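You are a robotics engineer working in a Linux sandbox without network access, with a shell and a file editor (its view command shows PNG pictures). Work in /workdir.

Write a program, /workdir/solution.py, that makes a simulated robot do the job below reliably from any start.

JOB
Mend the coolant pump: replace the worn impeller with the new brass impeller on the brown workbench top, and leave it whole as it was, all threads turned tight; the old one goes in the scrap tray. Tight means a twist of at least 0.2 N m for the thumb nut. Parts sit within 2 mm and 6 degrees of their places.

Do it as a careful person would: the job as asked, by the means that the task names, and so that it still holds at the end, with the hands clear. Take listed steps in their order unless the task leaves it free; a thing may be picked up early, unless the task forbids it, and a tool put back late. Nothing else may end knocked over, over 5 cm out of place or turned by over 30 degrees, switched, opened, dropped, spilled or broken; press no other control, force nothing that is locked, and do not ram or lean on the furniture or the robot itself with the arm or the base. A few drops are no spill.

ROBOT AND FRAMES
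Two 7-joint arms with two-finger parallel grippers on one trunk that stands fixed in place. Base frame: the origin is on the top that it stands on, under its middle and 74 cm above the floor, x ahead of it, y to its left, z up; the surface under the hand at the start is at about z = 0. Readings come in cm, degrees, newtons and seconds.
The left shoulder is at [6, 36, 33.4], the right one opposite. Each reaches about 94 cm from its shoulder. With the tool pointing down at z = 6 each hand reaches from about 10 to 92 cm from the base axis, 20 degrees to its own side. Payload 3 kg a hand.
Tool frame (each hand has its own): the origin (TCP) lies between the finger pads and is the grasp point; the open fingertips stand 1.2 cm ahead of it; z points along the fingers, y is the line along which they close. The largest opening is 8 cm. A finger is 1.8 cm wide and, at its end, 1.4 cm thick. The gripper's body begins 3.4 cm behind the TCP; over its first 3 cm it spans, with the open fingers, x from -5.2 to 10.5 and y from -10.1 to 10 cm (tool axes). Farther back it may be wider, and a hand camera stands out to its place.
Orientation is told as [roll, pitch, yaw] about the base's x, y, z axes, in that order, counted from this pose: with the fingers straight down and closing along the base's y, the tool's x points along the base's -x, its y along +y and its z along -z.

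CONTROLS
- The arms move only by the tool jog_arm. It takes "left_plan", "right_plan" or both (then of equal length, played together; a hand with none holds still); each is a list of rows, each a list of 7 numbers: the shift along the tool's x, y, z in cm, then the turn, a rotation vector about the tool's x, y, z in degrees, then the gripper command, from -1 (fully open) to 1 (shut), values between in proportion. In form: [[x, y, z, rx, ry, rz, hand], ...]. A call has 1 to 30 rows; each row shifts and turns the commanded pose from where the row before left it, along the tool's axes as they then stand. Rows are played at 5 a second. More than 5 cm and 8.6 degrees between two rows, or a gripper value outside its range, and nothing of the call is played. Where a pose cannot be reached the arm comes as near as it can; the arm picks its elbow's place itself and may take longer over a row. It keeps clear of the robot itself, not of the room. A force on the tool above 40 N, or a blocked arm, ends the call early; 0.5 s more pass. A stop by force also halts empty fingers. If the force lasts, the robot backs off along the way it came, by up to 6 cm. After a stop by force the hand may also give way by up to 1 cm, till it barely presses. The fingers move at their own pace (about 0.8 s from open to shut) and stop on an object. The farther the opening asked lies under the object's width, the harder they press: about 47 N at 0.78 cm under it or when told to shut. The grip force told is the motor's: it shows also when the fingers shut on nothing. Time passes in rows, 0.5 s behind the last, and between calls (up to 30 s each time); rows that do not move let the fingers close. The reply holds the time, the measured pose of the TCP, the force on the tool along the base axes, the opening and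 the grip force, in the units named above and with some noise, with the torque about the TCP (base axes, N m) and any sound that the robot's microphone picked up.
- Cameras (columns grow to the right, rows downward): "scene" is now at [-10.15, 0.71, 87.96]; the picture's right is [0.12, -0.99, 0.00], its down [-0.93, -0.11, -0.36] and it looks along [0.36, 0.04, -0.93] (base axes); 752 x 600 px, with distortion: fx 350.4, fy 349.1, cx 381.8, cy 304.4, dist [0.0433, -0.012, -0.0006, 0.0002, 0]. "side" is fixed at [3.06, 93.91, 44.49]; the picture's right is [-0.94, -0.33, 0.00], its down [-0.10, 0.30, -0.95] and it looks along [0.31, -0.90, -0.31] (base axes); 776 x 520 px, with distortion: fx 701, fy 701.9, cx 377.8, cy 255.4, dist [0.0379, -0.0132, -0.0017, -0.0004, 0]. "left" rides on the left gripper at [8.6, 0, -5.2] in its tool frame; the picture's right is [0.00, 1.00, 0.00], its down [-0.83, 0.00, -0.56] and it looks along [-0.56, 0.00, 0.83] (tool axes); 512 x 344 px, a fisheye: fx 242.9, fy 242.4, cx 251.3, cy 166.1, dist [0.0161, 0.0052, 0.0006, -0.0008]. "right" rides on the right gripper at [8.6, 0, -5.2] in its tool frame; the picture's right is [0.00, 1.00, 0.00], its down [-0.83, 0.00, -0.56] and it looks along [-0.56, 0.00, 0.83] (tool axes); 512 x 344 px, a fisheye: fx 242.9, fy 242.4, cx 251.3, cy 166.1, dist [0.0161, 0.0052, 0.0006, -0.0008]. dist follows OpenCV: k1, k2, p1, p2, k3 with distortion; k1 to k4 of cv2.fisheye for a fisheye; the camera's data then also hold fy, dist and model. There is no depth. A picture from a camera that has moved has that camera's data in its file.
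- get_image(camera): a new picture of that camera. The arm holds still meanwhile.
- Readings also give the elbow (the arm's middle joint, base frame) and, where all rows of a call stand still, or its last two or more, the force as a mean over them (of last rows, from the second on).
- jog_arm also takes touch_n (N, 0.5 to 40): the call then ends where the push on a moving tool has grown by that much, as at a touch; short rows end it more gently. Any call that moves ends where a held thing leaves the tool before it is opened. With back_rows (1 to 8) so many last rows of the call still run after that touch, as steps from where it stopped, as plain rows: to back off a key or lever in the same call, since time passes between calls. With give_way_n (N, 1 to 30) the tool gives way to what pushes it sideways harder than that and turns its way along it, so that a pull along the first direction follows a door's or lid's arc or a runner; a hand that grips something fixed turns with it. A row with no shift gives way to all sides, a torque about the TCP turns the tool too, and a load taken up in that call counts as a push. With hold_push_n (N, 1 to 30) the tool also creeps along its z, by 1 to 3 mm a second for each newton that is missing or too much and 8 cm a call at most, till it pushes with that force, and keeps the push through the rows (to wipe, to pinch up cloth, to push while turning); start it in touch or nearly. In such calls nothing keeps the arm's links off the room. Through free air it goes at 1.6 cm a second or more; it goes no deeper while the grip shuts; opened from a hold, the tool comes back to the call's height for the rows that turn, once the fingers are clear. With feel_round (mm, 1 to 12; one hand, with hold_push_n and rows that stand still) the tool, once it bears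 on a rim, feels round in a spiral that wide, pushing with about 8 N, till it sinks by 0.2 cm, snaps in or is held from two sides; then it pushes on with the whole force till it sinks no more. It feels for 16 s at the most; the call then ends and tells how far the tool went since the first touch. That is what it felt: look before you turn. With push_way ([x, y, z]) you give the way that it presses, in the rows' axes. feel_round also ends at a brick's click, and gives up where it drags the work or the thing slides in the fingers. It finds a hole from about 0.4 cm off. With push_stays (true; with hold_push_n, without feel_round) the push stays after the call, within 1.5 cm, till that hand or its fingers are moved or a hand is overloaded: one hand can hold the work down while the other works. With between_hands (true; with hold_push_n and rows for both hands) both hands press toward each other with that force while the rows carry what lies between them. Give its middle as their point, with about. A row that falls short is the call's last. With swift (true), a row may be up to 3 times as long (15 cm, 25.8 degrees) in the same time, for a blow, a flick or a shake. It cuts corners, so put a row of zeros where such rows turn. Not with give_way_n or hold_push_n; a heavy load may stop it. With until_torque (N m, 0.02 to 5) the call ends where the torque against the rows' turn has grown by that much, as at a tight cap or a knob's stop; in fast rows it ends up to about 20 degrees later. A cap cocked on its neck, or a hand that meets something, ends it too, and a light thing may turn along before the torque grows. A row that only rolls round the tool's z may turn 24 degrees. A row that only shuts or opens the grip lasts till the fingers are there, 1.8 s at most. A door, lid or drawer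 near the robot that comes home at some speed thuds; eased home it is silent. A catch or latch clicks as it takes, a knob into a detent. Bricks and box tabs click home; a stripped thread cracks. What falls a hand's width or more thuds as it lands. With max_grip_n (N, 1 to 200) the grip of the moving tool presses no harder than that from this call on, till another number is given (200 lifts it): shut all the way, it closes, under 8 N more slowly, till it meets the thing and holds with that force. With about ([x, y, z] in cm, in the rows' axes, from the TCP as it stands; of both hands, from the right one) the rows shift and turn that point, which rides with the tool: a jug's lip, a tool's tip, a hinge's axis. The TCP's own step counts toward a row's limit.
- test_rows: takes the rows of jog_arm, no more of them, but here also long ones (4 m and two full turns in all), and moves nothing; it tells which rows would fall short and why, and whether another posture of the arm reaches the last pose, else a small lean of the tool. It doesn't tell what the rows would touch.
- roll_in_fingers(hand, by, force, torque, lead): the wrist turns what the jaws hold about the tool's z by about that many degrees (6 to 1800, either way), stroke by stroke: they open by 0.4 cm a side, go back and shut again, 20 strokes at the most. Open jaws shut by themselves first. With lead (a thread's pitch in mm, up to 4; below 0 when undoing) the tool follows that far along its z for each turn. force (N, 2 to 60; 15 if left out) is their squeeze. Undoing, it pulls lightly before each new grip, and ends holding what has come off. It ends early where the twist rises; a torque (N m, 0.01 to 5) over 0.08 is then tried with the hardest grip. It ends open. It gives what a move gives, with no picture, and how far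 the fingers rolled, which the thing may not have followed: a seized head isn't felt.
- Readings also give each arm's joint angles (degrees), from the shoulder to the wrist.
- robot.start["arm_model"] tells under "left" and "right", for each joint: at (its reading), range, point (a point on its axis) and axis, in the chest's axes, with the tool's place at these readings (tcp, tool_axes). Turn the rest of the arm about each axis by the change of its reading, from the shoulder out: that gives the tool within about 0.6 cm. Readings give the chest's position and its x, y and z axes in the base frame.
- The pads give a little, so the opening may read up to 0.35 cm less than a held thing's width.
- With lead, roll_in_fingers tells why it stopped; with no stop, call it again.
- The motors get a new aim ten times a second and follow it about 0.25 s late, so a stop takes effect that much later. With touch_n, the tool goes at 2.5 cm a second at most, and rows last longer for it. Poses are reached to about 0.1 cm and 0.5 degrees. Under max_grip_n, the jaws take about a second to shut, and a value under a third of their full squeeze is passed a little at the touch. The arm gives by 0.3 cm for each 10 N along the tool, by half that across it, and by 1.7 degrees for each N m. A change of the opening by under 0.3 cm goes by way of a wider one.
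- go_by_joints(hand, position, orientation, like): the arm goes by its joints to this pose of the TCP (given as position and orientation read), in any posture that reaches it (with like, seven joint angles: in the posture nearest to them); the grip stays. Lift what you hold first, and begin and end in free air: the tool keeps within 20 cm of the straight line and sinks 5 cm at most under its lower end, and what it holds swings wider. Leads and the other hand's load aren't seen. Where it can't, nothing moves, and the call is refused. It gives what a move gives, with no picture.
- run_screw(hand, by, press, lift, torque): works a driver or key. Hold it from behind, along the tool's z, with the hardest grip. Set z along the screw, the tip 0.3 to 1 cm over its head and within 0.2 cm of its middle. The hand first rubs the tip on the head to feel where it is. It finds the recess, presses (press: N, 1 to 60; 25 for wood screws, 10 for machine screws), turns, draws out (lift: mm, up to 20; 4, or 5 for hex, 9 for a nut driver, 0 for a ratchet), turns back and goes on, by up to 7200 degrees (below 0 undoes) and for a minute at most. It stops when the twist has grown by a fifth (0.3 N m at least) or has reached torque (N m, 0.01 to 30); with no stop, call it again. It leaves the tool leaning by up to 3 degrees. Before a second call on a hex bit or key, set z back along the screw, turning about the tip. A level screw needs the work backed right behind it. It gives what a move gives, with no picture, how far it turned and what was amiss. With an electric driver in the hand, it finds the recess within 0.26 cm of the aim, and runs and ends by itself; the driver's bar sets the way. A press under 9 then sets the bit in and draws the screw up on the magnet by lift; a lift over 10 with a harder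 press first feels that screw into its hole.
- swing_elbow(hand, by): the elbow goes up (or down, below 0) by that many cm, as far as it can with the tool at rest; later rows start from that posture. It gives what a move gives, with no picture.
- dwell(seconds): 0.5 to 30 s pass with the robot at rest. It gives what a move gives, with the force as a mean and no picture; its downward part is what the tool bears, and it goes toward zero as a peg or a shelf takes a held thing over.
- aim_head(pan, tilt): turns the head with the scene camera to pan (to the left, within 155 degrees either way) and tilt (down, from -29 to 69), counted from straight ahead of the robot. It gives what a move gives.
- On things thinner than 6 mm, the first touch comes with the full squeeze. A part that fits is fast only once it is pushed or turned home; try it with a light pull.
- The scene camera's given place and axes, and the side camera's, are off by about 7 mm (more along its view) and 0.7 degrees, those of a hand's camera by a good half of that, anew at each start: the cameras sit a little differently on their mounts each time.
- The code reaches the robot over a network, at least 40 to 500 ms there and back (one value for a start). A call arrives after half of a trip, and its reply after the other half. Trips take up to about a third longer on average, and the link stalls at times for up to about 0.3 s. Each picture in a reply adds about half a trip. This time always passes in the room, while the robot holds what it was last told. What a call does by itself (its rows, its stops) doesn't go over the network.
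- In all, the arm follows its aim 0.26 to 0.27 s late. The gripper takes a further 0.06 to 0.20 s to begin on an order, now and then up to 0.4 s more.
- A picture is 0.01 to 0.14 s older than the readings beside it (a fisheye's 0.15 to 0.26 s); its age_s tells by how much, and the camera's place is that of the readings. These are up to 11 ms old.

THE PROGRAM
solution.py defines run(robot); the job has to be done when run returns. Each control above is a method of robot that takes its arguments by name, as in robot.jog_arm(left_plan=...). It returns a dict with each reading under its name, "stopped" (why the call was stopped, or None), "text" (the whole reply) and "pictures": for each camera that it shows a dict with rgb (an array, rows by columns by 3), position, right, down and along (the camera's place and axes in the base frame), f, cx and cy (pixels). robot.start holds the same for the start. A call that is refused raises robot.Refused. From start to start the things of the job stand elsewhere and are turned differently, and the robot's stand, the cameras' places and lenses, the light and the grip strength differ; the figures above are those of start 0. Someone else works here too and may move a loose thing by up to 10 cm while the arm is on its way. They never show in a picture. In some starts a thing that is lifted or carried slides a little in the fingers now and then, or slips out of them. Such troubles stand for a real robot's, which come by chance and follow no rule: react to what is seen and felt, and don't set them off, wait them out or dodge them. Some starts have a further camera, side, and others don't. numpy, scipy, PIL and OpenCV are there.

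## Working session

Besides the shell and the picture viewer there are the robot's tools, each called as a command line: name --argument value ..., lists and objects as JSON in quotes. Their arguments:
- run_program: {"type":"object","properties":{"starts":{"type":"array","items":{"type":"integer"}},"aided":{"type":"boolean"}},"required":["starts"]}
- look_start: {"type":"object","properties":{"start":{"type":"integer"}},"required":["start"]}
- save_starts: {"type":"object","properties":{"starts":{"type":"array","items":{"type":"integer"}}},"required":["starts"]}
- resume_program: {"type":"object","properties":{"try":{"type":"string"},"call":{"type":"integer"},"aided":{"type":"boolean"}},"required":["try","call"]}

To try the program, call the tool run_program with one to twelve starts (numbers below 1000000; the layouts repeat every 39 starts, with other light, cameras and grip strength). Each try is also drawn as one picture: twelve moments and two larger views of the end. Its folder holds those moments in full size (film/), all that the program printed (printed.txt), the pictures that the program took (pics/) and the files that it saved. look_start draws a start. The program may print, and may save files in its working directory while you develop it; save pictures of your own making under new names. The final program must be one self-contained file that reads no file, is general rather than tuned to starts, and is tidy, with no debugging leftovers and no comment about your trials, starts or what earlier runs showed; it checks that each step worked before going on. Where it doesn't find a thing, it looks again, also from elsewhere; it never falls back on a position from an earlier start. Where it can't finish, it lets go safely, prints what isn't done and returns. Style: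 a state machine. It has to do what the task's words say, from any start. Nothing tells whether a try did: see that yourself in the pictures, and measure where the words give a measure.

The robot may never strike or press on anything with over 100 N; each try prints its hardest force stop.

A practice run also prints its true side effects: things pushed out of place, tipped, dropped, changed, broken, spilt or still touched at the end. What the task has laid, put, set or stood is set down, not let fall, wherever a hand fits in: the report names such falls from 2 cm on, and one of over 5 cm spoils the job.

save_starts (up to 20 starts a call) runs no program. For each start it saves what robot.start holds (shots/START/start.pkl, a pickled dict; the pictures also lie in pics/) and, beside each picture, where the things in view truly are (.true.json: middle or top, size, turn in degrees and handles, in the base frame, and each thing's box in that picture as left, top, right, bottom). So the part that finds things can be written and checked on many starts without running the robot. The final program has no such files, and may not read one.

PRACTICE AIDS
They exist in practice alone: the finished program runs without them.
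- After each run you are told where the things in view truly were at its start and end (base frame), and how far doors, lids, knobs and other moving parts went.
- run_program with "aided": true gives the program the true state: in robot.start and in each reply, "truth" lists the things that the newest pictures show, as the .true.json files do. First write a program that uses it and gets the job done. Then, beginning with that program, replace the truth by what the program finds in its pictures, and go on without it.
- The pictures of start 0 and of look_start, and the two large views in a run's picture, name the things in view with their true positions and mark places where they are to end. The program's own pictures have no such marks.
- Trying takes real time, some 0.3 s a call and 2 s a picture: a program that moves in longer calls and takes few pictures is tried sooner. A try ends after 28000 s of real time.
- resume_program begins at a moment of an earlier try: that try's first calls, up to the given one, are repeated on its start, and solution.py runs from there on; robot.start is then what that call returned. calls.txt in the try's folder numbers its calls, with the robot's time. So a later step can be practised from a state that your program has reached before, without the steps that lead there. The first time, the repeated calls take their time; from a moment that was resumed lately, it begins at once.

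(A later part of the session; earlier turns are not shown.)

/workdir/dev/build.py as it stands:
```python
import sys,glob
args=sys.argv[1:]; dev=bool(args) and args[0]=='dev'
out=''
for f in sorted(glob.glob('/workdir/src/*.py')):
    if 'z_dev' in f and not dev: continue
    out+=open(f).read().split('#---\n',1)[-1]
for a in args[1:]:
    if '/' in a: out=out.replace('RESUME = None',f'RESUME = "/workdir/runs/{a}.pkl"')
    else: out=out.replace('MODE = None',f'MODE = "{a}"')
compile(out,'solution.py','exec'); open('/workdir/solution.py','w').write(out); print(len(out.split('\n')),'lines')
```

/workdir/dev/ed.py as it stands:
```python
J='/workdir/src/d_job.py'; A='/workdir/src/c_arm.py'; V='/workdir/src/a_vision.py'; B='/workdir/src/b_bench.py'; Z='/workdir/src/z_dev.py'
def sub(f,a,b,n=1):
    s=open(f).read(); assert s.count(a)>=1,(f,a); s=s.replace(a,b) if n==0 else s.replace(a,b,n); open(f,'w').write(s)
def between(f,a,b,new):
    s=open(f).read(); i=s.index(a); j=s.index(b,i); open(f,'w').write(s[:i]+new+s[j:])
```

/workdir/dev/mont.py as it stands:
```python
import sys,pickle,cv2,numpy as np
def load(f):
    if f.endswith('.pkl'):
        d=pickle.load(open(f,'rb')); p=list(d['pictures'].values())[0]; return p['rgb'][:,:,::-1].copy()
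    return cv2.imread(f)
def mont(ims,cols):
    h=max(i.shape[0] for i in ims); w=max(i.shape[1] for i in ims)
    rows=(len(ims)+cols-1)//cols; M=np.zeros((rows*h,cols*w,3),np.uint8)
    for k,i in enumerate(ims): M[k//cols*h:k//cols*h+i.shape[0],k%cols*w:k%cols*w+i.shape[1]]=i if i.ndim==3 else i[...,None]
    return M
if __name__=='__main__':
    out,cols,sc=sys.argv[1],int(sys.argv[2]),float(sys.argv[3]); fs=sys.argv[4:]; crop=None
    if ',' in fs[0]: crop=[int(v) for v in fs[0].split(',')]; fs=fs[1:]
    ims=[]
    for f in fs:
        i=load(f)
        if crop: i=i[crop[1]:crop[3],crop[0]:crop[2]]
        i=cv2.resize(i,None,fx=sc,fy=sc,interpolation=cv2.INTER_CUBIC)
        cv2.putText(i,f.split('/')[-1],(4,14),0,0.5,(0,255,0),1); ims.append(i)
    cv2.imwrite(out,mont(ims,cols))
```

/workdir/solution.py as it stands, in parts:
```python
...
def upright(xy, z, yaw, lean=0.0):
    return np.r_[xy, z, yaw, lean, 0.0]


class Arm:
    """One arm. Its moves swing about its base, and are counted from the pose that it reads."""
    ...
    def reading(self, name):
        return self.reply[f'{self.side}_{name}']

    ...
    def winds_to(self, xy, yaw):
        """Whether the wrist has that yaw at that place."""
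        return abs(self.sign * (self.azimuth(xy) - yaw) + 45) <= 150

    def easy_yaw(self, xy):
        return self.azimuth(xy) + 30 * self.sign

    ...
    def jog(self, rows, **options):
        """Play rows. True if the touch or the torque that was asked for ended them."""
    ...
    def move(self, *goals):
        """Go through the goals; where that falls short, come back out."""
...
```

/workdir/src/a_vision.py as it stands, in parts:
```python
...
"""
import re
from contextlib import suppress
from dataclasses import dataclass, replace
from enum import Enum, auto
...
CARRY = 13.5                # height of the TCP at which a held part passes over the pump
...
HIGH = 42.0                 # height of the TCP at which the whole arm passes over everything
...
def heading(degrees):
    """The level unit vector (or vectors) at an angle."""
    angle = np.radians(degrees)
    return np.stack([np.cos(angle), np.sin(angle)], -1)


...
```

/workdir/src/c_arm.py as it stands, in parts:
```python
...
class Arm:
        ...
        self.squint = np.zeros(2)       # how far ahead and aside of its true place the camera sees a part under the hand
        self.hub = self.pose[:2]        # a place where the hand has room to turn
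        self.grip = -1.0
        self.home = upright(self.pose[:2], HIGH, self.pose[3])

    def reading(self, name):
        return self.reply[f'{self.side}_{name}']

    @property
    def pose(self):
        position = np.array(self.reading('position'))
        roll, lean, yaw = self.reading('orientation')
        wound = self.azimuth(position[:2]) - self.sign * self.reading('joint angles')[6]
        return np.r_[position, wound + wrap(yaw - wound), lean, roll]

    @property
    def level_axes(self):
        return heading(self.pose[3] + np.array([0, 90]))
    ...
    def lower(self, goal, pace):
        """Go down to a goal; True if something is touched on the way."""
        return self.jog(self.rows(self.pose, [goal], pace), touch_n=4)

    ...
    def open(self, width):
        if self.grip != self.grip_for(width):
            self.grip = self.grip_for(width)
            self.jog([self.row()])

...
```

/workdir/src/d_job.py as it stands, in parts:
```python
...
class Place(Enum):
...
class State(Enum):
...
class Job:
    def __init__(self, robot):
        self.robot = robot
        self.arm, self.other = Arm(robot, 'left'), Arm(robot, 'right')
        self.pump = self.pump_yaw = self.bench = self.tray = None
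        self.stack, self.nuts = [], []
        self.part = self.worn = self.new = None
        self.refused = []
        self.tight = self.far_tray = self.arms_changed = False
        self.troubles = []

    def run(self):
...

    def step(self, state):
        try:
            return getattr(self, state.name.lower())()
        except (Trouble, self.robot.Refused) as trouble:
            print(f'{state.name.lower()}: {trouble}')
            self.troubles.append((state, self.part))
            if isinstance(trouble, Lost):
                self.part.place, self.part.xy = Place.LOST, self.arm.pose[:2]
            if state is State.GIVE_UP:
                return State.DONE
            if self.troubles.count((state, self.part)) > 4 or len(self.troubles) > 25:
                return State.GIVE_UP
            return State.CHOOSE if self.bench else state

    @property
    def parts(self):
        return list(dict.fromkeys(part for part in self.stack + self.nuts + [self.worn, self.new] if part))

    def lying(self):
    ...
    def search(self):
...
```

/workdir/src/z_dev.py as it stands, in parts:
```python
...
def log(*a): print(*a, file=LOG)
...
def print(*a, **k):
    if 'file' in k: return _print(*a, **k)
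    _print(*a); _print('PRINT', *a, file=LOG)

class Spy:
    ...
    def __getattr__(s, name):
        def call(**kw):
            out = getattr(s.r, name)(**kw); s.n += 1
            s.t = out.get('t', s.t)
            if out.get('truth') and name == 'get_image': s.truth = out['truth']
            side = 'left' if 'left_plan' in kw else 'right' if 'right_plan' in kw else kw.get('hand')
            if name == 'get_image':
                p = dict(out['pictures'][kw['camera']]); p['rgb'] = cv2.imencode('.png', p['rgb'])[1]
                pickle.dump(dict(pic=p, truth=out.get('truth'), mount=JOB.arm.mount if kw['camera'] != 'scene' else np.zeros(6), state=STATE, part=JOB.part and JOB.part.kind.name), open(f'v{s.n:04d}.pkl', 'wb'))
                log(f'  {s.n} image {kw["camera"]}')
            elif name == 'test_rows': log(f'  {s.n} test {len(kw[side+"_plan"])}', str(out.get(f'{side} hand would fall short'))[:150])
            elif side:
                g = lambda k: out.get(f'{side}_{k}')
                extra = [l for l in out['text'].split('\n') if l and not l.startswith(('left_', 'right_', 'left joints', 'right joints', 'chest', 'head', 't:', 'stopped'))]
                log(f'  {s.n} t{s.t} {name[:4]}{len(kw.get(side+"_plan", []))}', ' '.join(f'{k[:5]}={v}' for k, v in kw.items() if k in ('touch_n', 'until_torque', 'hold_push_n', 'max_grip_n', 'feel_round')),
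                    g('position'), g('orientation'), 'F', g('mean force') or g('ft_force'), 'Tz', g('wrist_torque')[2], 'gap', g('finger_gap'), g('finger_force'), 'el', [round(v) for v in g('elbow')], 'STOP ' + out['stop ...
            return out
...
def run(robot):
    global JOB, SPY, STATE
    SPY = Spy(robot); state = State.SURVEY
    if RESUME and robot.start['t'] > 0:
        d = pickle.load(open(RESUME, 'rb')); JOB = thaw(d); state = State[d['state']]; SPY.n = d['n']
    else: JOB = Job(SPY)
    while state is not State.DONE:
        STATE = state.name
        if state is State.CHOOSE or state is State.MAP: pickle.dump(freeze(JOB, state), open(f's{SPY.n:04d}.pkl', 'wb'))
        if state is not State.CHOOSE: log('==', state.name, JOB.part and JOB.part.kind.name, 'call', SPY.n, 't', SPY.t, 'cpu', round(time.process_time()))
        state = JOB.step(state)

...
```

```bash
cd /workdir; df -h . | tail -1; du -sh runs/024_start36; ls -la --time-style=full-iso runs/024_start*/printed.txt | awk '{print $7,$9}'; grep -n '^==' runs/024_start36/log.txt | sed -n '24,40p'
```

```text
/dev/vda        252G  7.8G   74G  10% /
5.3G	runs/024_start36
16:02:56.009979318 runs/024_start1/printed.txt
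16:07:03.291402457 runs/024_start13/printed.txt
16:06:11.188312480 runs/024_start15/printed.txt
16:08:28.864106403 runs/024_start2/printed.txt
16:13:26.494880035 runs/024_start21/printed.txt
16:03:02.574867533 runs/024_start29/printed.txt
16:04:34.285252540 runs/024_start36/printed.txt
16:07:13.156998364 runs/024_start38/printed.txt
16:12:52.064315699 runs/024_start4/printed.txt
16:09:37.779408973 runs/024_start6/printed.txt
16:13:22.456023137 runs/024_start7/printed.txt
16:08:18.288047679 runs/024_start9/printed.txt
315:== FIT chamber call 281 t 480.1 cpu 3
324:== PICK impeller call 289 t 495.2 cpu 3
337:== FIT impeller call 300 t 509.3 cpu 3
347:== PICK chamber call 309 t 527.0 cpu 3
361:== FIT chamber call 321 t 542.2 cpu 3
369:== PICK cover call 328 t 554.7 cpu 3
383:== FIT cover call 340 t 570.0 cpu 3
390:== PICK thumb nut call 346 t 581.8 cpu 3
397:== SEARCH thumb nut call 351 t 587.3 cpu 3
403:== PICK thumb nut call 355 t 591.5 cpu 3
410:== SEARCH thumb nut call 360 t 595.8 cpu 3
416:== PICK thumb nut call 364 t 599.9 cpu 4
423:== SEARCH thumb nut call 369 t 604.2 cpu 4
429:== PICK thumb nut call 373 t 608.4 cpu 4
436:== SEARCH thumb nut call 378 t 612.8 cpu 4
442:== PICK thumb nut call 382 t 616.9 cpu 4
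449:== SEARCH thumb nut call 387 t 621.2 cpu 4
```

```bash
cd /workdir; cd runs/024_start36; ls | grep -E '^[vs][0-9]+\.pkl' | awk '{n=substr($0,2)+0; if(n>400) print}' | xargs rm -f; ls pics | sort -n | tail -n +60 | (cd pics; xargs rm -f); head -600 log.txt > l2; mv l2 log.txt; head -500 calls.txt > c2; mv c2 calls.txt; cd ../..; du -sh runs/024_start36
cd dev; python - <<'E'
from ed import *
between(J,"    def step(self, state):","    @property\n    def parts",'''    def step(self, state):
        """Do one state and tell the next. A state that keeps failing or coming back ends the job."""
        key = state, self.part
        self.visits[key] += state is not State.CHOOSE
        if state is not State.GIVE_UP and (self.visits[key] > 12 or self.troubles.count(key) > 4 or len(self.troubles) > 25):
            return State.GIVE_UP
        try:
            return getattr(self, state.name.lower())()
        except (Trouble, self.robot.Refused) as trouble:
            print(f'{state.name.lower()}: {trouble}')
            self.troubles.append(key)
            if isinstance(trouble, Lost):
                self.part.place, self.part.xy = Place.LOST, self.arm.pose[:2]
            if state is State.GIVE_UP:
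                return State.DONE
            return State.CHOOSE if self.bench else state

''')
sub(J,"        self.troubles = []\n","        self.troubles, self.visits = [], Counter()\n")
sub(V,"import re\n","import re\nfrom collections import Counter\n")
sub(Z,"            out = getattr(s.r, name)(**kw); s.n += 1\n","            if time.time() - T0 > 2100 or s.n > 2500: raise SystemExit('watchdog')\n            out = getattr(s.r, name)(**kw); s.n += 1\n")
sub(Z,"RESUME = None\n","RESUME = None\nT0 = time.time()\n")
sub(Z,"        STATE = state.name\n","        STATE = state.name\n        if time.time() - T0 > 2100: raise SystemExit('watchdog')\n")
E
cd ..; python dev/build.py
show(){ grep -v ' test ' $1 | cut -c1-${4:-150} | grep -B$2 -A$3 -m1 "$5"; }
echo 15; show runs/024_start15/log.txt 8 3 170 'PRINT park'; echo 38; show runs/024_start38/log.txt 7 8 170 'PRINT park'; echo 4; show runs/024_start4/log.txt 8 3 170 'PRINT change'
```

```text
29M	runs/024_start36
1215 lines
15
  134 t298.1 jog_9  [29.97, -19.42, 13.46] [-0.2, 0.0, -79.5] F [1.1, -0.5, -0.5] Tz -0.01 gap 7.0 0.1 el [14, 17, 58]  
  135 t299.8 jog_1  [29.94, -19.45, 13.45] [-0.2, -0.1, -79.8] F [0.33, 0.35, -0.06] Tz 0.0 gap 7.1 0.0 el [14, 17, 58]  
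  136 t302.6 jog_10 touch=4 [29.93, -19.44, 8.53] [-0.2, -0.1, -79.8] F [0.4, 0.3, -0.2] Tz 0.0 gap 7.1 0.0 el [15, 15, 57]  
  137 t305.0 jog_8 touch=4 [30.02, -19.35, 6.18] [-0.2, -0.1, -79.8] F [0.9, 0.3, 0.1] Tz 0.0 gap 7.1 0.1 el [16, 14, 55]  
  138 t306.9 jog_1 max_g=60 [30.02, -19.37, 6.2] [-0.1, -0.1, -79.8] F [0.07, -0.02, 0.1] Tz -0.02 gap 5.75 49.9 el [16, 14, 55]  
  139 t308.5 jog_4  [30.03, -19.38, 8.34] [-0.1, -0.1, -79.8] F [-0.5, -0.7, -2.1] Tz 0.01 gap 5.75 49.8 el [16, 15, 57]  
== PARK chamber call 139 t 308.5 cpu 3
  142 t318.2 jog_27  [31.14, -35.3, 13.97] [0.4, -0.2, -45.1] F [-0.1, -0.2, -1.5] Tz 0.0 gap 5.75 50.0 el [28, 12, 38] STOP stopped in row 27 (left hand): the arm w the 
PRINT park: stopped in row 27 (left hand): the arm was blocked (forearm on something outside); the commanded pose is now the measured one
== PARK chamber call 142 t 318.2 cpu 3
  145 t320.8 jog_23  [28.66, -25.51, 26.85] [0.4, -0.1, -45.1] F [-0.2, -0.2, -1.7] Tz 0.04 gap 5.75 50.1 el [33, 22, 46]  left hand out of reach, approached as far as th
  146 t323.2 jog_8  [30.97, -35.29, 13.92] [0.4, -0.2, -45.1] F [0.7, -0.5, -1.8] Tz -0.02 gap 5.75 50.0 el [28, 12, 38]  hardest press of base, trunk or arm so far: 44 N
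38
  135 t280.5 jog_1  [30.13, -19.46, 8.5] [-0.2, -0.1, -80.5] F [0.9, -0.7, 0.3] Tz 0.02 gap 7.1 0.0 el [17, 16, 56]  
  136 t282.7 jog_8 touch=4 [29.92, -19.45, 6.16] [0.2, 0.1, -80.2] F [-0.4, -0.5, 0.3] Tz 0.01 gap 7.1 0.1 el [17, 14, 56]  
  137 t284.3 jog_1 max_g=60 [29.94, -19.44, 6.16] [0.1, 0.1, -80.2] F [0.27, 0.23, 0.07] Tz 0.02 gap 5.77 45.7 el [18, 14, 55]  
  138 t285.7 jog_4  [30.03, -19.42, 8.25] [0.1, 0.1, -80.2] F [0.2, -0.2, -1.9] Tz -0.01 gap 5.77 45.8 el [17, 15, 56]  
== PARK chamber call 138 t 285.7 cpu 3
  144 t292.1 jog_15  [30.89, -35.04, 13.51] [0.0, 0.3, -135.0] F [-0.5, -0.7, -1.0] Tz -0.03 gap 5.77 45.7 el [28, 12, 40]  
  145 t297.2 jog_22 touch=4 [31.1, -35.16, 5.95] [0.6, 0.5, -135.5] F [0.0, 0.8, -0.3] Tz 0.02 gap 5.77 45.6 el [27, 11, 38] STOP stopped in row 19 (left hand): the arm w
PRINT park: the chamber does not come to rest where it should
== PARK chamber call 145 t 297.2 cpu 4
  147 t301.8 jog_18  [24.32, -13.74, 42.01] [0.1, -0.1, -99.9] F [-0.2, -0.5, -1.6] Tz 0.0 gap 5.77 45.6 el [28, 34, 57]  the left forearm leant on something, up to 21 N 
  148 t305.4 jog_15  [62.43, -6.5, 42.03] [-0.1, 0.1, -66.7] F [0.7, -0.8, -1.1] Tz 0.01 gap 5.77 45.7 el [32, 29, 51]  hardest press of base, trunk or arm so far: 38 N s
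  150 image scene
  151 t310.0 jog_14  [24.56, -13.69, 42.09] [0.0, 0.1, -99.7] F [0.0, -0.2, -1.1] Tz -0.03 gap 5.77 46.3 el [28, 34, 57]  hardest press of base, trunk or arm so far: 38 N
  156 t316.9 jog_14  [30.71, -34.91, 15.96] [0.1, 0.0, -105.5] F [-0.3, -0.5, -1.9] Tz 0.01 gap 5.77 46.5 el [29, 13, 38] STOP stopped in row 14 (left hand): the arm w le
PRINT park: stopped in row 14 (left hand): the arm was blocked (forearm on something outside); the commanded pose is now the measured one
== PARK chamber call 156 t 316.9 cpu 6
4
  454 t881.0 jog_1  [26.45, -15.7, 9.67] [0.0, -0.1, 32.4] F [0.1, -0.17, 0.17] Tz 0.02 gap 3.57 0.0 el [16, 18, 59]  
  455 t882.4 jog_4  [26.46, -15.71, 11.49] [0.1, -0.1, 32.4] F [-0.4, 0.8, 0.1] Tz -0.04 gap 3.57 0.1 el [15, 19, 60]  
  456 t883.6 jog_1  [26.47, -15.72, 11.47] [0.1, -0.1, 32.7] F [0.07, 0.02, -0.18] Tz 0.03 gap 0.96 0.0 el [15, 19, 60]  
  457 t885.9 jog_11 touch=4 [26.53, -15.69, 10.69] [0.1, -0.1, 32.7] F [-1.2, 0.8, 0.3] Tz -0.02 gap 0.96 0.1 el [15, 19, 60] STOP stopped in row 9 (left hand): the force
  458 t886.8 jog_2  [26.46, -15.77, 11.65] [0.1, -0.1, 32.7] F [-0.5, 0.5, 0.6] Tz -0.01 gap 0.96 0.1 el [15, 19, 60]  
== CHANGE_ARMS None call 458 t 886.8 cpu 5
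  460 t891.6 jog_21  [26.73, -13.37, 42.12] [-0.1, -0.1, -97.3] F [0.6, -0.1, 0.2] Tz 0.0 gap 0.96 0.0 el [7, 30, 66]  
  461 t894.7 jog_30  [54.78, 15.82, 43.77] [-0.4, -0.5, -46.4] F [-1.4, -1.6, 0.1] Tz -0.02 gap 0.96 0.0 el [10, 34, 66] STOP stopped in row 13 (left hand): the force sto
PRINT change_arms: stopped in row 13 (left hand): the force on the tool passed its limit at 40 N (the readings are from after the stop); the commanded pose is now the mea
== CHANGE_ARMS None call 461 t 894.7 cpu 5
  462 t895.8 jog_30  [54.71, 15.98, 43.66] [0.5, 0.0, -46.8] F [-2.0, -1.7, 0.9] Tz 0.04 gap 0.96 0.1 el [10, 34, 66] STOP stopped in row 3 (left hand): the force  stops 
PRINT change_arms: stopped in row 3 (left hand): the force on the tool passed its limit at 44 N (the readings are from after the stop); the commanded pose is now the meas
```

```bash
cd /workdir; ls runs/024_start15/film runs/024_start4/film; python dev/mont.py my/a.png 3 0.7 runs/024_start15/film/1[01]*.png runs/024_start38/film/1[01]*.png runs/024_start4/film/1[01]*.png
```

```text
runs/024_start15/film:
00_0s.png
01_26s.png
02_45s.png
03_67s.png
04_94s.png
05_130s.png
06_154s.png
07_195s.png
08_248s.png
09_307s.png
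10_353s.png
11_413s.png

runs/024_start4/film:
00_0s.png
01_38s.png
02_56s.png
03_104s.png
04_153s.png
05_225s.png
06_280s.png
07_394s.png
08_546s.png
09_713s.png
10_792s.png
11_901s.png
```

View /workdir/my/a.png

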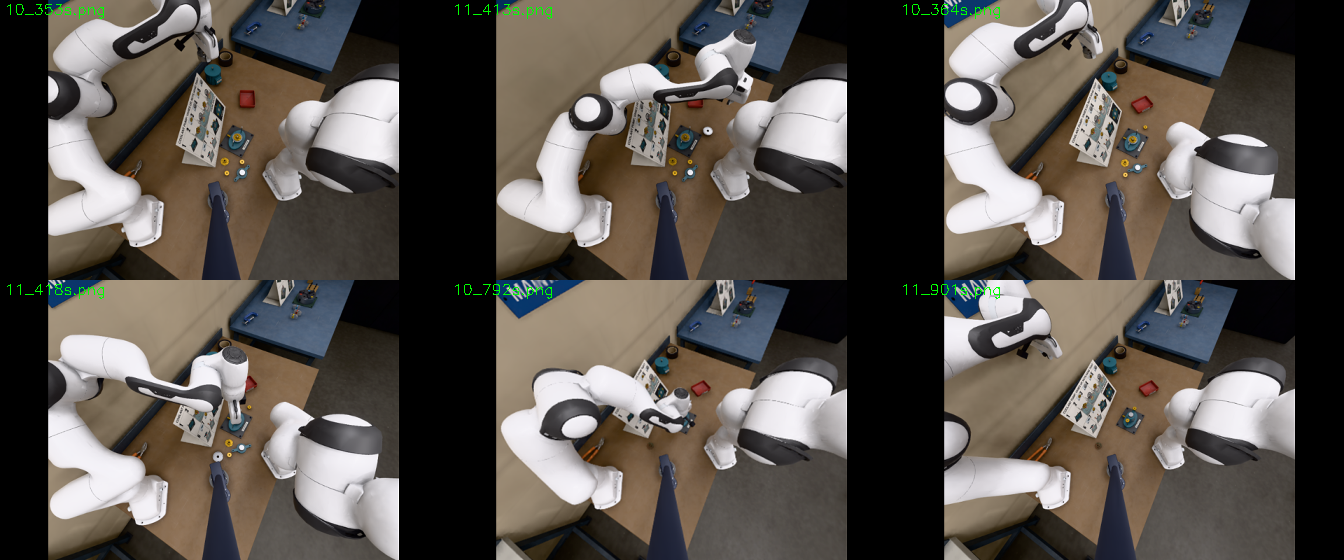

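```bash
cd /workdir; grep -l 'leant\|press of base' runs/02*/log.txt; cat > dev/t15.py <<'E'
import re,glob,numpy as np
R=[]
for f in glob.glob('/workdir/runs/02[0-4]_start*/log.txt'):
    if f.endswith('start0/log.txt'): continue
    for l in open(f):
        if 'CHANGE_ARMS' in l: break
        m=re.search(r'\[([-\d., ]+)\] \[([-\d., ]+)\] F .* el \[([-\d, ]+)\]',l)
        if m:
            p,o,e=[np.array(eval(g)) for g in m.groups()]
            if e[1]>-5 and p[2]<4 and abs(o[1])<3:
                d=p[:2]-[6,36]; L=np.hypot(*d); u=d/L; q=e[:2]-[6,36]
                R.append((L,e[2],q@u,q@[-u[1],u[0]],p[0],p[1]))
R=np.array(R)
for L in range(30,80,3):
    s=R[(R[:,0]>=L)&(R[:,0]<L+3)]
    if len(s): print(L,len(s),'z',s[:,1].min(),np.median(s[:,1]),s[:,1].max(),'along',np.median(s[:,2]).round(),'side',s[:,3].min().round(),np.median(s[:,3]).round(),s[:,3].max().round())
print(np.unique(R[R[:,0]>62].round(),axis=0)[::3])
E
python dev/t15.py
show(){ cut -c1-${4:-150} $1| grep -B$2 -A$3 -m1 "$5"; }
echo 29; show runs/024_start29/log.txt 10 1 190 'PRINT unscrew' | sed 's/row [0-9, ]*(//'; echo 1; show runs/024_start1/log.txt 8 0 190 'PRINT map'| sed 's/row [0-9, ]*(//'; echo 9;  show runs/024_start9/log.txt 12 0 190 'out of reach'| sed 's/row [0-9, ]*(//'
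```

```text
runs/024_start15/log.txt
runs/024_start38/log.txt
30 17 z 60.0 62.0 63.0 along 16.0 side -1.0 3.0 9.0
33 28 z 59.0 60.0 61.0 along 16.0 side -8.0 7.0 12.0
36 73 z 59.0 60.0 62.0 along 17.0 side -13.0 6.0 12.0
39 109 z 45.0 60.0 61.0 along 19.0 side -8.0 5.0 29.0
42 94 z 57.0 58.0 60.0 along 19.0 side -13.0 3.0 12.0
45 72 z 55.0 58.0 59.0 along 20.0 side -12.0 6.0 13.0
48 154 z 43.0 57.0 59.0 along 21.0 side -8.0 5.0 27.0
51 32 z 53.0 55.0 57.0 along 23.0 side 0.0 7.0 15.0
54 65 z 50.0 55.0 56.0 along 24.0 side -2.0 3.0 17.0
57 34 z 41.0 53.0 55.0 along 25.0 side -18.0 3.0 23.0
60 11 z 46.0 53.0 54.0 along 25.0 side 3.0 5.0 19.0
63 8 z 38.0 49.0 51.0 along 27.0 side 1.0 11.0 21.0
66 4 z 44.0 47.0 48.0 along 29.0 side 0.0 1.0 11.0
69 29 z 36.0 45.0 47.0 along 30.0 side -3.0 3.0 16.0
72 13 z 37.0 40.0 46.0 along 31.0 side -2.0 8.0 14.0
75 12 z 37.0 39.0 41.0 along 32.0 side -1.0 2.0 9.0
[[ 64.  51.  28.   1.  32. -23.]
 [ 65.  39.  24.  21.  32. -23.]
 [ 69.  44.  28.  11.  38. -25.]
 [ 69.  48.  29.   1.  38. -25.]
 [ 70.  46.  29.   2.  42. -24.]
 [ 70.  47.  30.   3.  42. -24.]
 [ 71.  38.  28.  16.  39. -27.]
 [ 71.  45.  30.  -0.  39. -27.]
 [ 71.  46.  30.  -1.  39. -27.]
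 [ 72.  44.  30.   8.  33. -30.]
 [ 74.  40.  31.   8.  45. -27.]
 [ 74.  43.  31.   2.  38. -31.]
 [ 76.  41.  32.   2.  37. -33.]
 [ 77.  39.  32.   2.  54. -24.]]
29
  85 test 4 row 3: the arm would meet the other arm; short by 5.3 cm and 20.0 degrees; no clear posture reaches the last pose from here; it does with th
  86 test 6 row 5: the arm would meet the other arm; short by 7.4 cm and 0.0 degrees; no clear posture reaches the last pose from here; it does with the
  87 test 5 row 4: the arm would meet the other arm; short by 5.0 cm and 25.0 degrees; no clear posture reaches the last pose from here; it does with th
  88 test 7 row 6: the arm would meet the other arm; short by 7.2 cm and 0.0 degrees; no clear posture reaches the last pose from here; it does with the
  89 test 4 row 3: the arm would meet the other arm; short by 5.3 cm and 15.0 degrees; no clear posture reaches the last pose from here; it does with th
  90 test 6 row 5: the arm would meet the other arm; short by 7.0 cm and 0.0 degrees; no clear posture reaches the last pose from here; it does with the
  91 test 6 row 5: the arm would meet the other arm; short by 5.2 cm and 31.0 degrees; no clear posture reaches the last pose from here; it does with th
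  92 test 8 row 7: the arm would meet the other arm; short by 7.0 cm and 0.0 degrees; no clear posture reaches the last pose from here; it does with the
  93 test 3 row 2: the arm would meet the other arm; short by 5.6 cm and 11.0 degrees; no clear posture reaches the last pose from here; it does with th
  94 test 5 row 4: the arm would meet the other arm; short by 7.4 cm and 0.0 degrees; no clear posture reaches the last pose from here; it does with the
PRINT unscrew: the left hand does not reach [  23.  -30.   10. -161.]
== UNSCREW thumb nut call 94 t 156.1 cpu 2
1
  38 test 6 row 4: the arm would meet the other arm; short by 1.9 cm and 23.0 degrees; no clear posture reaches the last pose from here; it does with
  39 test 7 row 6: the arm would meet the other arm; short by 6.2 cm and 0.0 degrees; no clear posture reaches the last pose from here; it does with the
  40 test 6 row 4: the arm would meet the other arm; short by 1.7 cm and 20.0 degrees; no clear posture reaches the last pose from here)
  41 test 7 row 6: the arm would meet the other arm; short by 7.1 cm and 0.0 degrees; no clear posture reaches the last pose from here)
  42 test 6 row 4: the arm would meet the other arm; short by 1.3 cm and 16.0 degrees; no clear posture reaches the last pose from here)
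  43 test 7 row 6: the arm would meet the other arm; short by 7.9 cm and 0.0 degrees; no clear posture reaches the last pose from here)
  44 test 6 row 4: the arm would meet the other arm; short by 0.8 cm and 9.0 degrees; no clear posture reaches the last pose from here)
  45 test 7 row 6: the arm would meet the other arm; short by 8.9 cm and 0.0 degrees; no clear posture reaches the last pose from here)
PRINT map: the left hand does not reach [  13.  -16.   30. -231.]
9
  307 test 2 row 1: the arm would meet the other arm; short by 9.8 cm and 2.0 degrees; another posture of the arm reaches the last pose)
  308 test 5 row 4: the arm would meet the other arm; short by 3.7 cm and 0.0 degrees; another posture of the arm reaches the last pose)
  309 test 2 row 1: the arm would meet the other arm; short by 9.8 cm and 13.0 degrees; no clear posture reaches the last pose from here; it does with th
  310 test 5 row 4: the arm would meet the other arm; short by 3.8 cm and 0.0 degrees; no clear posture reaches the last pose from here; it does with the
  311 test 4 row 2: the arm would meet the other arm; short by 4.4 cm and 27.0 degrees; no clear posture reaches the last pose from here; it does with
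  312 test 7 row 6: the arm would meet the other arm; short by 3.7 cm and 0.0 degrees; no clear posture reaches the last pose from here; it does with the
  313 test 4 row 2: the arm would meet the other arm; short by 3.9 cm and 17.0 degrees; no clear posture reaches the last pose from here; it does with
  314 test 7 row 5: the arm would meet the other arm; short by 1.0 cm and 0.0 degrees; no clear posture reaches the last pose from here; it does with 
  315 test 4 row 1: the arm would meet the other arm; short by 1.3 cm and 6.0 degrees; no clear posture reaches the last pose from here; it does wi
  316 test 7 row 6: the arm would meet the other arm; short by 10.4 cm and 0.0 degrees; no clear posture reaches the last pose from here; it does with th
  317 test 3 row 2: the arm would meet the other arm; short by 9.9 cm and 28.0 degrees; no clear posture reaches the last pose from here; it does with th
  318 test 6 row 5: the arm would meet the other arm; short by 3.6 cm and 0.0 degrees; no clear posture reaches the last pose from here; it does with the
PRINT pick: the chamber is out of reach
```

```bash
cd /workdir; cat src/a_vision.py > solution.py; for f in b_bench c_arm; do sed '1,/#---/d' src/$f.py >> solution.py; done; cat >> solution.py <<'E'


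def run(robot):
    L, R = Arm(robot, 'left'), Arm(robot, 'right')
    for a in (L, R): a.move(a.home)
    out = open('log.txt', 'w', buffering=1)
    n = int(round(R.home[1] * 1000 + R.home[0] * 777)) % 100
    T = [(22.5, -30.2, 9.65), (22.5, -25.2, 9.65), (22.5, -25, 3.95), (27.5, -30.2, 9.65), (24.6, -37.5, 2.6), (27, -36, 2.6), (22.1, -29.8, 1.75), (12.8, -15.1, 30), (12.8, -15.1, 2.2), (11, -20.3, 2.2), (17, -23, 1.75)]
    hub = np.array([24., -12.])
    first = True
    for d in (-100, -120, -140, -160):
        R.jog(R.rows(R.pose, [upright(R.base + 50 * heading(d), 50, d)], 4))
        if first: L.move(upright(hub, HIGH, L.easy_yaw(hub)), upright(hub, 20, L.easy_yaw(hub))); first = False
        print('idle', d, R.reading('joint angles'), file=out)
        for x, y, z in T:
            xy = np.array([x, y]); s = ''
            for yaw in range(-270, 31, 30):
                if not L.winds_to(xy, yaw): s += ' '; continue
                h = max(z, CARRY)
                rows = L.rows(L.pose, [upright(hub, h, yaw), upright(xy, h, yaw), upright(xy, z, yaw)], 20)
                r = robot.test_rows(left_plan=rows).get('left hand would fall short')
                s += '#' if not r else 'p' if 'another posture' in r else 'l' if 'it does with' in r else '.'
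            print(f'   {x:5} {y:6} {z:5} |{s}|', file=out)
    print(r, file=out)
E
```

```text
(no output)
```

run_program --starts '[29]' --aided true

```text
start 29: the program ran to its end; ended at 108 s after 447 calls; force stops 0; side effects: none; picture: runs/025_start29/film.png
truly, at the start (base frame, cm): brass impeller middle [16.0, -8.8, 0.9], turned 82.0 degrees; stage chamber middle [22.5, -25.0, 3.5], turned -90.0 degrees; stage chamber middle [22.5, -25.0, 5.6], turned -90.0 degrees; suction cover middle [22.5, -25.0, 7.9], turned -90.0 degrees; thumb nut middle [22.5, -19.8, 8.7], turned -90.0 degrees; thumb nut middle [22.5, -30.2, 8.7], turned -90.0 degrees; scrap top [33.2, -56.2, 0.4], turned -79.0 degrees; pump leaflet middle [55.1, -20.5, 13.3], turned -91.0 degrees; scrap tray middle [33.2, -56.2, 1.5], turned -79.0 degrees; electric motor middle [59.5, -59.8, 5.6], turned -110.0 degrees
truly, at the end (base frame, cm): brass impeller middle [16.0, -8.8, 0.9], turned 82.0 degrees; stage chamber middle [22.5, -25.0, 3.5], turned -90.0 degrees; stage chamber middle [22.5, -25.0, 5.6], turned -90.0 degrees; suction cover middle [22.5, -25.0, 7.9], turned -90.0 degrees; thumb nut middle [22.5, -19.8, 8.7], turned -90.0 degrees; thumb nut middle [22.5, -30.2, 8.7], turned -90.0 degrees; scrap top [33.2, -56.2, 0.4], turned -79.0 degrees; pump leaflet middle [55.1, -20.5, 13.3], turned -91.0 degrees
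```

```bash
cd /workdir; cat runs/025_start29/log.txt; grep -m3 'it does with' runs/024_start29/calls.txt | cut -c1-400; python dev/build.py
```

```text
idle -100 [-30.7, -22.4, -57.0, 104.9, -18.3, 88.0, 14.9]
    22.5  -30.2  9.65 |ll####llll |
    22.5  -25.2  9.65 | l#####l##l|
    22.5    -25  3.95 | l#####l##l|
    27.5  -30.2  9.65 | #########l|
    24.6  -37.5   2.6 |lppppllpll |
      27    -36   2.6 | pppppppplp|
    22.1  -29.8  1.75 |lll###llll |
    12.8  -15.1    30 |l#ll####ll |
    12.8  -15.1   2.2 |########## |
      11  -20.3   2.2 |ll..lppl.. |
      17    -23  1.75 |ll.lpppl.l |
idle -120 [-43.5, -28.5, -59.9, 105.1, -24.5, 89.9, 20.1]
    22.5  -30.2  9.65 |llp##lllll |
    22.5  -25.2  9.65 | l#####l##l|
    22.5    -25  3.95 | l#####l##l|
    27.5  -30.2  9.65 | #########l|
    24.6  -37.5   2.6 |lppppllpll |
      27    -36   2.6 | pppppppplp|
    22.1  -29.8  1.75 |lllpppllll |
    12.8  -15.1    30 |l#ll####ll |
    12.8  -15.1   2.2 |########## |
      11  -20.3   2.2 |ll..lppl.. |
      17    -23  1.75 |ll.lpppl.l |
idle -140 [-56.9, -33.6, -62.5, 103.9, -29.6, 92.8, 23.3]
    22.5  -30.2  9.65 |llllllllll |
    22.5  -25.2  9.65 | l#####l##l|
    22.5    -25  3.95 | l#####l##l|
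    27.5  -30.2  9.65 | #########l|
    24.6  -37.5   2.6 |lppppllpll |
      27    -36   2.6 | ppppppppll|
    22.1  -29.8  1.75 |lllpppllll |
    12.8  -15.1    30 |l#ll####ll |
    12.8  -15.1   2.2 |########## |
      11  -20.3   2.2 |ll..lppl.. |
      17    -23  1.75 |ll.lpppl.l |
idle -160 [-72.6, -39.2, -62.5, 104.1, -34.3, 95.3, 27.5]
    22.5  -30.2  9.65 |llllllllll |
    22.5  -25.2  9.65 | l###p#l##l|
    22.5    -25  3.95 | l#####l##l|
    27.5  -30.2  9.65 | #########l|
    24.6  -37.5   2.6 |lppppllpll |
      27    -36   2.6 | pppppppplp|
    22.1  -29.8  1.75 |lllpppllll |
    12.8  -15.1    30 |llll####ll |
    12.8  -15.1   2.2 |########## |
      11  -20.3   2.2 |ll..lppl.. |
      17    -23  1.75 |ll.lpppl.l |
row 4, 5 (row 4: the arm would meet the other arm; short by 1.7 cm and 0.0 degrees; no clear posture reaches the last pose from here; it does with the tool turned by [-11.0, 11.0, 0.0] degrees about the base axes)
1215 lines
```

```bash
cd /workdir; cat src/a_vision.py > solution.py; for f in b_bench c_arm; do sed '1,/#---/d' src/$f.py >> solution.py; done; cat >> solution.py <<'E'


def run(robot):
    L, R = Arm(robot, 'left'), Arm(robot, 'right')
    for a in (L, R): a.move(a.home)
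    out = open('log.txt', 'w', buffering=1)
    T = [(22.5, -30.2, 9.65), (22.5, -25.2, 9.65), (22.5, -25, 3.95), (24.6, -37.5, 2.6), (27, -36, 2.6), (22.1, -29.8, 1.75), (12.8, -15.1, 30), (11, -20.3, 2.2), (17, -23, 1.75), (18, -32, 1.75)]
    hub = np.array([24., -12.])
    first = True
    for d in (-20, -80, -100, -120, -140, -160):
        R.reply = robot.go_by_joints(hand='right', position=[*(R.base + 52 * heading(d)).tolist(), 45.0], orientation=[0, 0, d], like=[d, 0, 0, 105, 0, 75, 0])
        print('idle', d, R.reading('joint angles'), R.reading('position'), R.reading('elbow'), R.reply['t'], file=out)
        if d == -20: continue
        if first: L.move(upright(hub, HIGH, L.easy_yaw(hub)), upright(hub, 20, L.easy_yaw(hub))); first = False
        for x, y, z in T:
            xy = np.array([x, y]); s = ''
            for yaw in range(-270, 31, 30):
                if not L.winds_to(xy, yaw): s += ' '; continue
                h = max(z, CARRY)
                rows = L.rows(L.pose, [upright(hub, h, yaw), upright(xy, h, yaw), upright(xy, z, yaw)], 20)
                r = robot.test_rows(left_plan=rows).get('left hand would fall short')
                s += '#' if not r else 'p' if 'another posture' in r else 'l' if 'it does with' in r else '.'
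            print(f'   {x:5} {y:6} {z:5} |{s}|', file=out)
    print(L.reading('joint angles'), file=out)
E
```

```text
(no output)
```

run_program --starts '[29]' --aided true

```text
start 29: the program ran to its end; ended at 118 s after 509 calls; force stops 0; side effects: none; picture: runs/026_start29/film.png
truly, at the start (base frame, cm): brass impeller middle [16.0, -8.8, 0.9], turned 82.0 degrees; stage chamber middle [22.5, -25.0, 3.5], turned -90.0 degrees; stage chamber middle [22.5, -25.0, 5.6], turned -90.0 degrees; suction cover middle [22.5, -25.0, 7.9], turned -90.0 degrees; thumb nut middle [22.5, -19.8, 8.7], turned -90.0 degrees; thumb nut middle [22.5, -30.2, 8.7], turned -90.0 degrees; scrap top [33.2, -56.2, 0.4], turned -79.0 degrees; pump leaflet middle [55.1, -20.5, 13.3], turned -91.0 degrees; scrap tray middle [33.2, -56.2, 1.5], turned -79.0 degrees; electric motor middle [59.5, -59.8, 5.6], turned -110.0 degrees
truly, at the end (base frame, cm): brass impeller middle [16.0, -8.8, 0.9], turned 82.0 degrees; stage chamber middle [22.5, -25.0, 3.5], turned -90.0 degrees; stage chamber middle [22.5, -25.0, 5.6], turned -90.0 degrees; suction cover middle [22.5, -25.0, 7.9], turned -90.0 degrees; thumb nut middle [22.5, -19.8, 8.7], turned -90.0 degrees; thumb nut middle [22.5, -30.2, 8.7], turned -90.0 degrees; scrap top [33.2, -56.2, 0.4], turned -79.0 degrees; pump leaflet middle [55.1, -20.5, 13.3], turned -91.0 degrees
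```

```bash
cd /workdir; cat runs/026_start29/log.txt;  python dev/build.py
```

```text
idle -20 [-18.8, -7.7, -1.1, 110.0, 0.0, 77.7, 0.1] [54.88, -53.79, 44.97] [9.5, -37.57, 65.67] 5.8
idle -80 [-76.3, -7.7, -3.5, 109.9, -0.6, 77.9, 0.3] [14.9, -87.22, 45.01] [6.37, -40.09, 65.7] 8.3
    22.5  -30.2  9.65 |llllllllll |
    22.5  -25.2  9.65 | l#####l##l|
    22.5    -25  3.95 | l#####l##l|
    24.6  -37.5   2.6 |lppppllpll |
      27    -36   2.6 | pppppppplp|
    22.1  -29.8  1.75 |lllpppllll |
    12.8  -15.1    30 |########## |
      11  -20.3   2.2 |ll..l##l.. |
      17    -23  1.75 |ll.l###l.l |
      18    -32  1.75 |.......... |
idle -100 [-95.6, -7.5, -4.1, 109.8, -0.4, 77.9, 0.1] [-3.01, -87.26, 44.98] [5.1, -39.78, 66.09] 35.7
    22.5  -30.2  9.65 |llllllllll |
    22.5  -25.2  9.65 | l#####l##l|
    22.5    -25  3.95 | l#####l##l|
    24.6  -37.5   2.6 |lppppllpll |
      27    -36   2.6 | #p###ppplp|
    22.1  -29.8  1.75 |lllpppllll |
    12.8  -15.1    30 |########## |
      11  -20.3   2.2 |ll..l##l.. |
      17    -23  1.75 |ll.l###l.l |
      18    -32  1.75 |.......... |
idle -120 [-115.2, -7.8, -4.6, 110.1, -0.5, 77.5, 0.4] [-20.03, -81.09, 45.0] [3.89, -39.22, 65.91] 56.7
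    22.5  -30.2  9.65 |ll####ll#l |
    22.5  -25.2  9.65 | l#####l##l|
    22.5    -25  3.95 | l#####l##l|
    24.6  -37.5   2.6 |lppppllpll |
      27    -36   2.6 | ########l#|
    22.1  -29.8  1.75 |lll###llll |
    12.8  -15.1    30 |########## |
      11  -20.3   2.2 |ll..l##l.. |
      17    -23  1.75 |ll.l###l.l |
      18    -32  1.75 |.......... |
idle -140 [-134.6, -8.0, -5.0, 110.3, -0.6, 77.6, 0.5] [-33.75, -69.42, 45.0] [3.09, -37.98, 65.66] 77.7
    22.5  -30.2  9.65 |ll####ll#l |
    22.5  -25.2  9.65 | l#####l##l|
    22.5    -25  3.95 | l#####l##l|
    24.6  -37.5   2.6 |l####ll#ll |
      27    -36   2.6 | ########l#|
    22.1  -29.8  1.75 |lll###llll |
    12.8  -15.1    30 |########## |
      11  -20.3   2.2 |ll..l##l.. |
      17    -23  1.75 |ll.l###l.l |
      18    -32  1.75 |.......... |
idle -160 [-140.9, -8.3, -17.8, 110.1, -2.5, 77.7, 1.9] [-42.83, -53.8, 45.05] [1.67, -36.27, 65.62] 98.6
    22.5  -30.2  9.65 |ll####ll#l |
    22.5  -25.2  9.65 | l#####l##l|
    22.5    -25  3.95 | l#####l##l|
    24.6  -37.5   2.6 |l####ll#ll |
      27    -36   2.6 | ########l#|
    22.1  -29.8  1.75 |lll###llll |
    12.8  -15.1    30 |########## |
      11  -20.3   2.2 |ll..l##l.. |
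      17    -23  1.75 |ll.l###l.l |
      18    -32  1.75 |.......... |
[47.4, 5.6, 22.1, 133.7, -3.5, 41.3, -27.3]
1215 lines
```

```bash
cd /workdir; show(){ grep -v ' test ' $1 | cut -c1-${4:-150} | grep -B$2 -A$3 "$5"; }
echo 13; show runs/024_start13/log.txt 3 5 150 'PRINT park'; echo 2;  show runs/024_start2/log.txt 4 6 150 'PRINT park\|PRINT fit'; echo 36; show runs/024_start36/log.txt 3 6 150 'PRINT park'; echo 6; show runs/024_start6/log.txt 13 8 150 'PRINT fit'
```

```text
13
  149 t306.5 jog_6  [22.59, -20.08, 11.4] [0.0, 0.0, -90.0] F [0.2, 0.2, -0.7] Tz 0.03 gap 5.61 47.0 el [17, 18, 58]  
== PARK cover call 149 t 306.5 cpu 2
  151 t308.7 jog_9  [30.15, -12.98, 13.35] [0.2, 0.0, -90.2] F [-0.3, 0.3, 0.9] Tz 0.0 gap 0.0 36.1 el [17, 22, 61] STOP stopped in row 7 (left hand):
PRINT park: stopped in row 7 (left hand): the held thing left the tool; the commanded pose is now the measured one
== SEARCH cover call 151 t 308.7 cpu 2
  153 t311.1 jog_8  [30.07, -12.98, 30.02] [0.1, 0.0, -93.8] F [0.0, -0.7, 0.3] Tz 0.0 gap 0.0 36.7 el [10, 28, 65]  
  154 t312.0 jog_1  [30.08, -12.98, 29.99] [0.1, 0.1, -93.8] F [-0.09, -0.03, 0.0] Tz 0.02 gap 0.0 36.3 el [10, 28, 65]  
  155 image left
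SEEN 155 cover 30.0 False err None yaw -90.0 true [22.5, -20.0, 7.9] 0
2
  156 t316.9 jog_4  [22.43, -10.03, 8.66] [0.0, 0.1, -124.3] F [0.3, 0.5, -1.7] Tz 0.01 gap 1.78 39.6 el [5, 18, 61]  
== PARK impeller call 156 t 316.9 cpu 2
  158 t322.6 jog_21  [10.08, -11.0, 13.63] [0.1, 0.0, 135.4] F [0.3, 0.5, -0.2] Tz -0.02 gap 0.0 30.9 el [7, 24, 64]  heard: thud
  159 t323.4 jog_21 touch=4 [10.08, -11.01, 13.63] [0.2, 0.0, 135.5] F [-0.2, -1.3, 0.4] Tz 0.0 gap 0.0 30.8 el [7, 24, 64] STOP stopped in row 1 (lef
PRINT park: stopped in row 1 (left hand): the held thing left the tool; the commanded pose is now the measured one
== SEARCH impeller call 159 t 323.4 cpu 2
  161 t325.9 jog_8  [10.0, -11.04, 30.07] [-0.3, 0.0, 132.8] F [0.0, 1.1, 0.0] Tz 0.0 gap 0.0 30.8 el [6, 34, 66]  
  162 t326.7 jog_1  [9.99, -11.04, 30.04] [-0.3, 0.0, 132.8] F [0.16, -0.37, -0.12] Tz 0.01 gap 0.0 31.5 el [6, 34, 66]  
  163 image left
SEEN 163 impeller 30.0 True err [0.01 0.03] yaw 0.7 true [10.8, -11.2, 0.9] 0
== LIFT_OFF chamber call 163 t 326.7 cpu 2
--
  298 t554.0 jog_1  [36.99, -12.23, 1.77] [0.0, 0.1, -134.5] F [-0.2, -0.1, 0.2] Tz 0.0 gap 7.08 0.1 el [21, 15, 54]  
  299 t555.6 jog_1 max_g=60 [37.03, -12.21, 1.76] [0.0, 0.1, -134.5] F [0.02, -0.06, 0.17] Tz -0.02 gap 5.63 40.2 el [21, 16, 54]  
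== FIT cover call 299 t 555.6 cpu 3
  301 t558.6 jog_15  [31.27, -11.84, 13.51] [0.0, -0.2, -117.0] F [-0.1, 0.3, 0.5] Tz -0.03 gap 0.02 27.9 el [15, 21, 61] STOP stopped in row 11 (left
PRINT fit: stopped in row 11 (left hand): the held thing left the tool; the commanded pose is now the measured one
== SEARCH cover call 301 t 558.6 cpu 3
  303 t561.0 jog_8  [31.3, -11.86, 29.89] [0.1, 0.0, -92.7] F [-0.2, 1.1, -0.1] Tz 0.0 gap 0.02 27.9 el [10, 28, 65]  
  304 t561.9 jog_1  [31.3, -11.88, 29.91] [0.1, -0.1, -92.8] F [-0.1, -0.01, 0.29] Tz 0.02 gap 0.02 28.1 el [10, 28, 65]  
  305 image left
SEEN 305 cover 30.0 True err [ 0.   -0.14] yaw 0.4 true [32.5, -11.6, 1.6] 7
== PICK cover call 305 t 561.9 cpu 3
36
  130 t257.3 jog_2  [22.47, -25.21, 11.86] [-0.4, 0.1, -92.8] F [-1.0, -0.2, -0.4] Tz 0.0 gap 2.58 37.1 el [9, 13, 56]  
== PARK thumb nut call 130 t 257.3 cpu 2
  132 t259.7 jog_11  [23.56, -8.02, 13.51] [0.3, -0.3, -90.9] F [0.3, -0.3, 0.0] Tz -0.01 gap 0.02 29.7 el [10, 24, 64] STOP stopped in row 9 (left ha
PRINT park: stopped in row 9 (left hand): the held thing left the tool; the commanded pose is now the measured one
== SEARCH thumb nut call 132 t 259.7 cpu 2
  134 t261.9 jog_8  [23.49, -8.09, 30.03] [-0.1, 0.1, -98.2] F [-0.2, -0.7, 0.3] Tz 0.0 gap 0.02 29.5 el [7, 34, 66]  
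  135 t262.7 jog_1  [23.46, -8.1, 30.0] [-0.1, 0.1, -98.2] F [-0.06, 0.21, -0.01] Tz -0.05 gap 0.02 29.5 el [7, 34, 66]  
  136 image left
SEEN 136 thumb nut 30.0 False err None yaw -5.0 true [17.9, -4.1, 0.8] 0
  138 t265.7 jog_11  [23.55, -8.05, 29.94] [0.0, 0.0, -38.3] F [0.0, 1.1, 0.2] Tz -0.02 gap 0.02 29.4 el [7, 34, 66]  
6
== FIT thumb nut call 312 t 561.9 cpu 3
  314 t566.2 jog_18  [27.25, -20.09, 13.29] [0.1, -0.1, -15.2] F [-0.6, -0.5, -0.6] Tz -0.02 gap 2.57 41.1 el [19, 19, 58]  
  315 t567.5 jog_4 touch=4 [27.47, -20.19, 11.61] [0.1, -0.1, -14.7] F [0.5, 0.0, -0.4] Tz -0.02 gap 2.57 40.8 el [19, 18, 57]  
  316 t568.3 jog_1  [27.49, -20.19, 11.48] [0.1, -0.1, -14.7] F [-0.3, 0.6, -0.5] Tz 0.02 gap 2.57 41.2 el [20, 18, 57]  
  317 t569.1 jog_1  [27.32, -20.14, 11.47] [0.1, -0.1, -15.2] F [0.3, 0.1, -0.6] Tz -0.01 gap 2.57 40.9 el [20, 18, 57]  
  318 t569.9 jog_1  [27.34, -20.24, 11.46] [-0.4, -0.1, -14.6] F [0.5, 0.2, -1.1] Tz -0.03 gap 2.57 41.6 el [20, 18, 57]  
  319 t571.6 jog_6 touch=4 [27.45, -20.2, 10.52] [0.0, 0.4, -15.0] F [-0.8, 1.2, 0.4] Tz -0.03 gap 2.57 41.3 el [20, 17, 57] STOP stopped in row 6 (le
  320 t573.0 jog_4 hold_=7 [27.45, -20.2, 10.51] [-0.1, 0.3, -15.0] F [-1.07, 1.56, 5.25] Tz -0.02 gap 2.57 41.1 el [20, 17, 57]  
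  321 t574.6 jog_12 hold_=7 until=0.08 [27.45, -20.2, 10.51] [0.0, 0.2, -13.3] F [-0.3, 0.0, 0.9] Tz 0.01 gap 2.57 41.2 el [20, 18, 56] STOP stopped i
  322 t576.0 jog_4 hold_=7 [27.45, -20.19, 10.51] [-0.1, 0.1, -13.3] F [-0.1, 0.67, 5.42] Tz -0.01 gap 2.57 41.1 el [20, 18, 57]  
  323 t578.9 jog_12 hold_=7 until=0.08 [27.46, -20.18, 10.5] [-0.1, 0.2, -31.0] F [0.6, 2.2, 9.4] Tz 0.01 gap 2.57 41.4 el [20, 18, 57]  
  324 t580.3 jog_4 hold_=7 [27.46, -20.18, 10.5] [-0.2, 0.2, -31.1] F [-0.47, 0.47, 6.6] Tz 0.0 gap 2.57 41.7 el [20, 18, 57]  
  325 t581.7 jog_4  [27.31, -20.06, 11.03] [-0.1, 0.6, -31.2] F [1.9, -9.6, -23.9] Tz -0.02 gap 2.55 40.9 el [20, 18, 57]  
PRINT fit: the thumb nut stays 0.2 cm above its seat
== PARK thumb nut call 325 t 581.7 cpu 3
  327 t582.8 jog_13  [27.56, -20.1, 14.03] [-0.2, -0.2, -31.1] F [0.3, 0.1, -0.2] Tz 0.01 gap 0.0 30.7 el [19, 19, 58] STOP stopped in row 3 (left han
PRINT park: stopped in row 3 (left hand): the held thing left the tool; the commanded pose is now the measured one
== SEARCH thumb nut call 327 t 582.8 cpu 3
  329 t585.8 jog_12  [27.4, -20.0, 30.0] [0.1, -0.2, -98.9] F [0.8, 0.3, -0.3] Tz 0.0 gap 0.0 30.8 el [15, 25, 62]  
  330 t586.6 jog_1  [27.41, -20.0, 29.99] [0.1, -0.2, -98.8] F [0.29, 0.05, 0.17] Tz 0.0 gap 0.0 30.9 el [15, 24, 63]  
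  331 image left
SEEN 331 thumb nut 30.0 False err None yaw -1.9 true [27.5, -20.2, 9.3] 0
```

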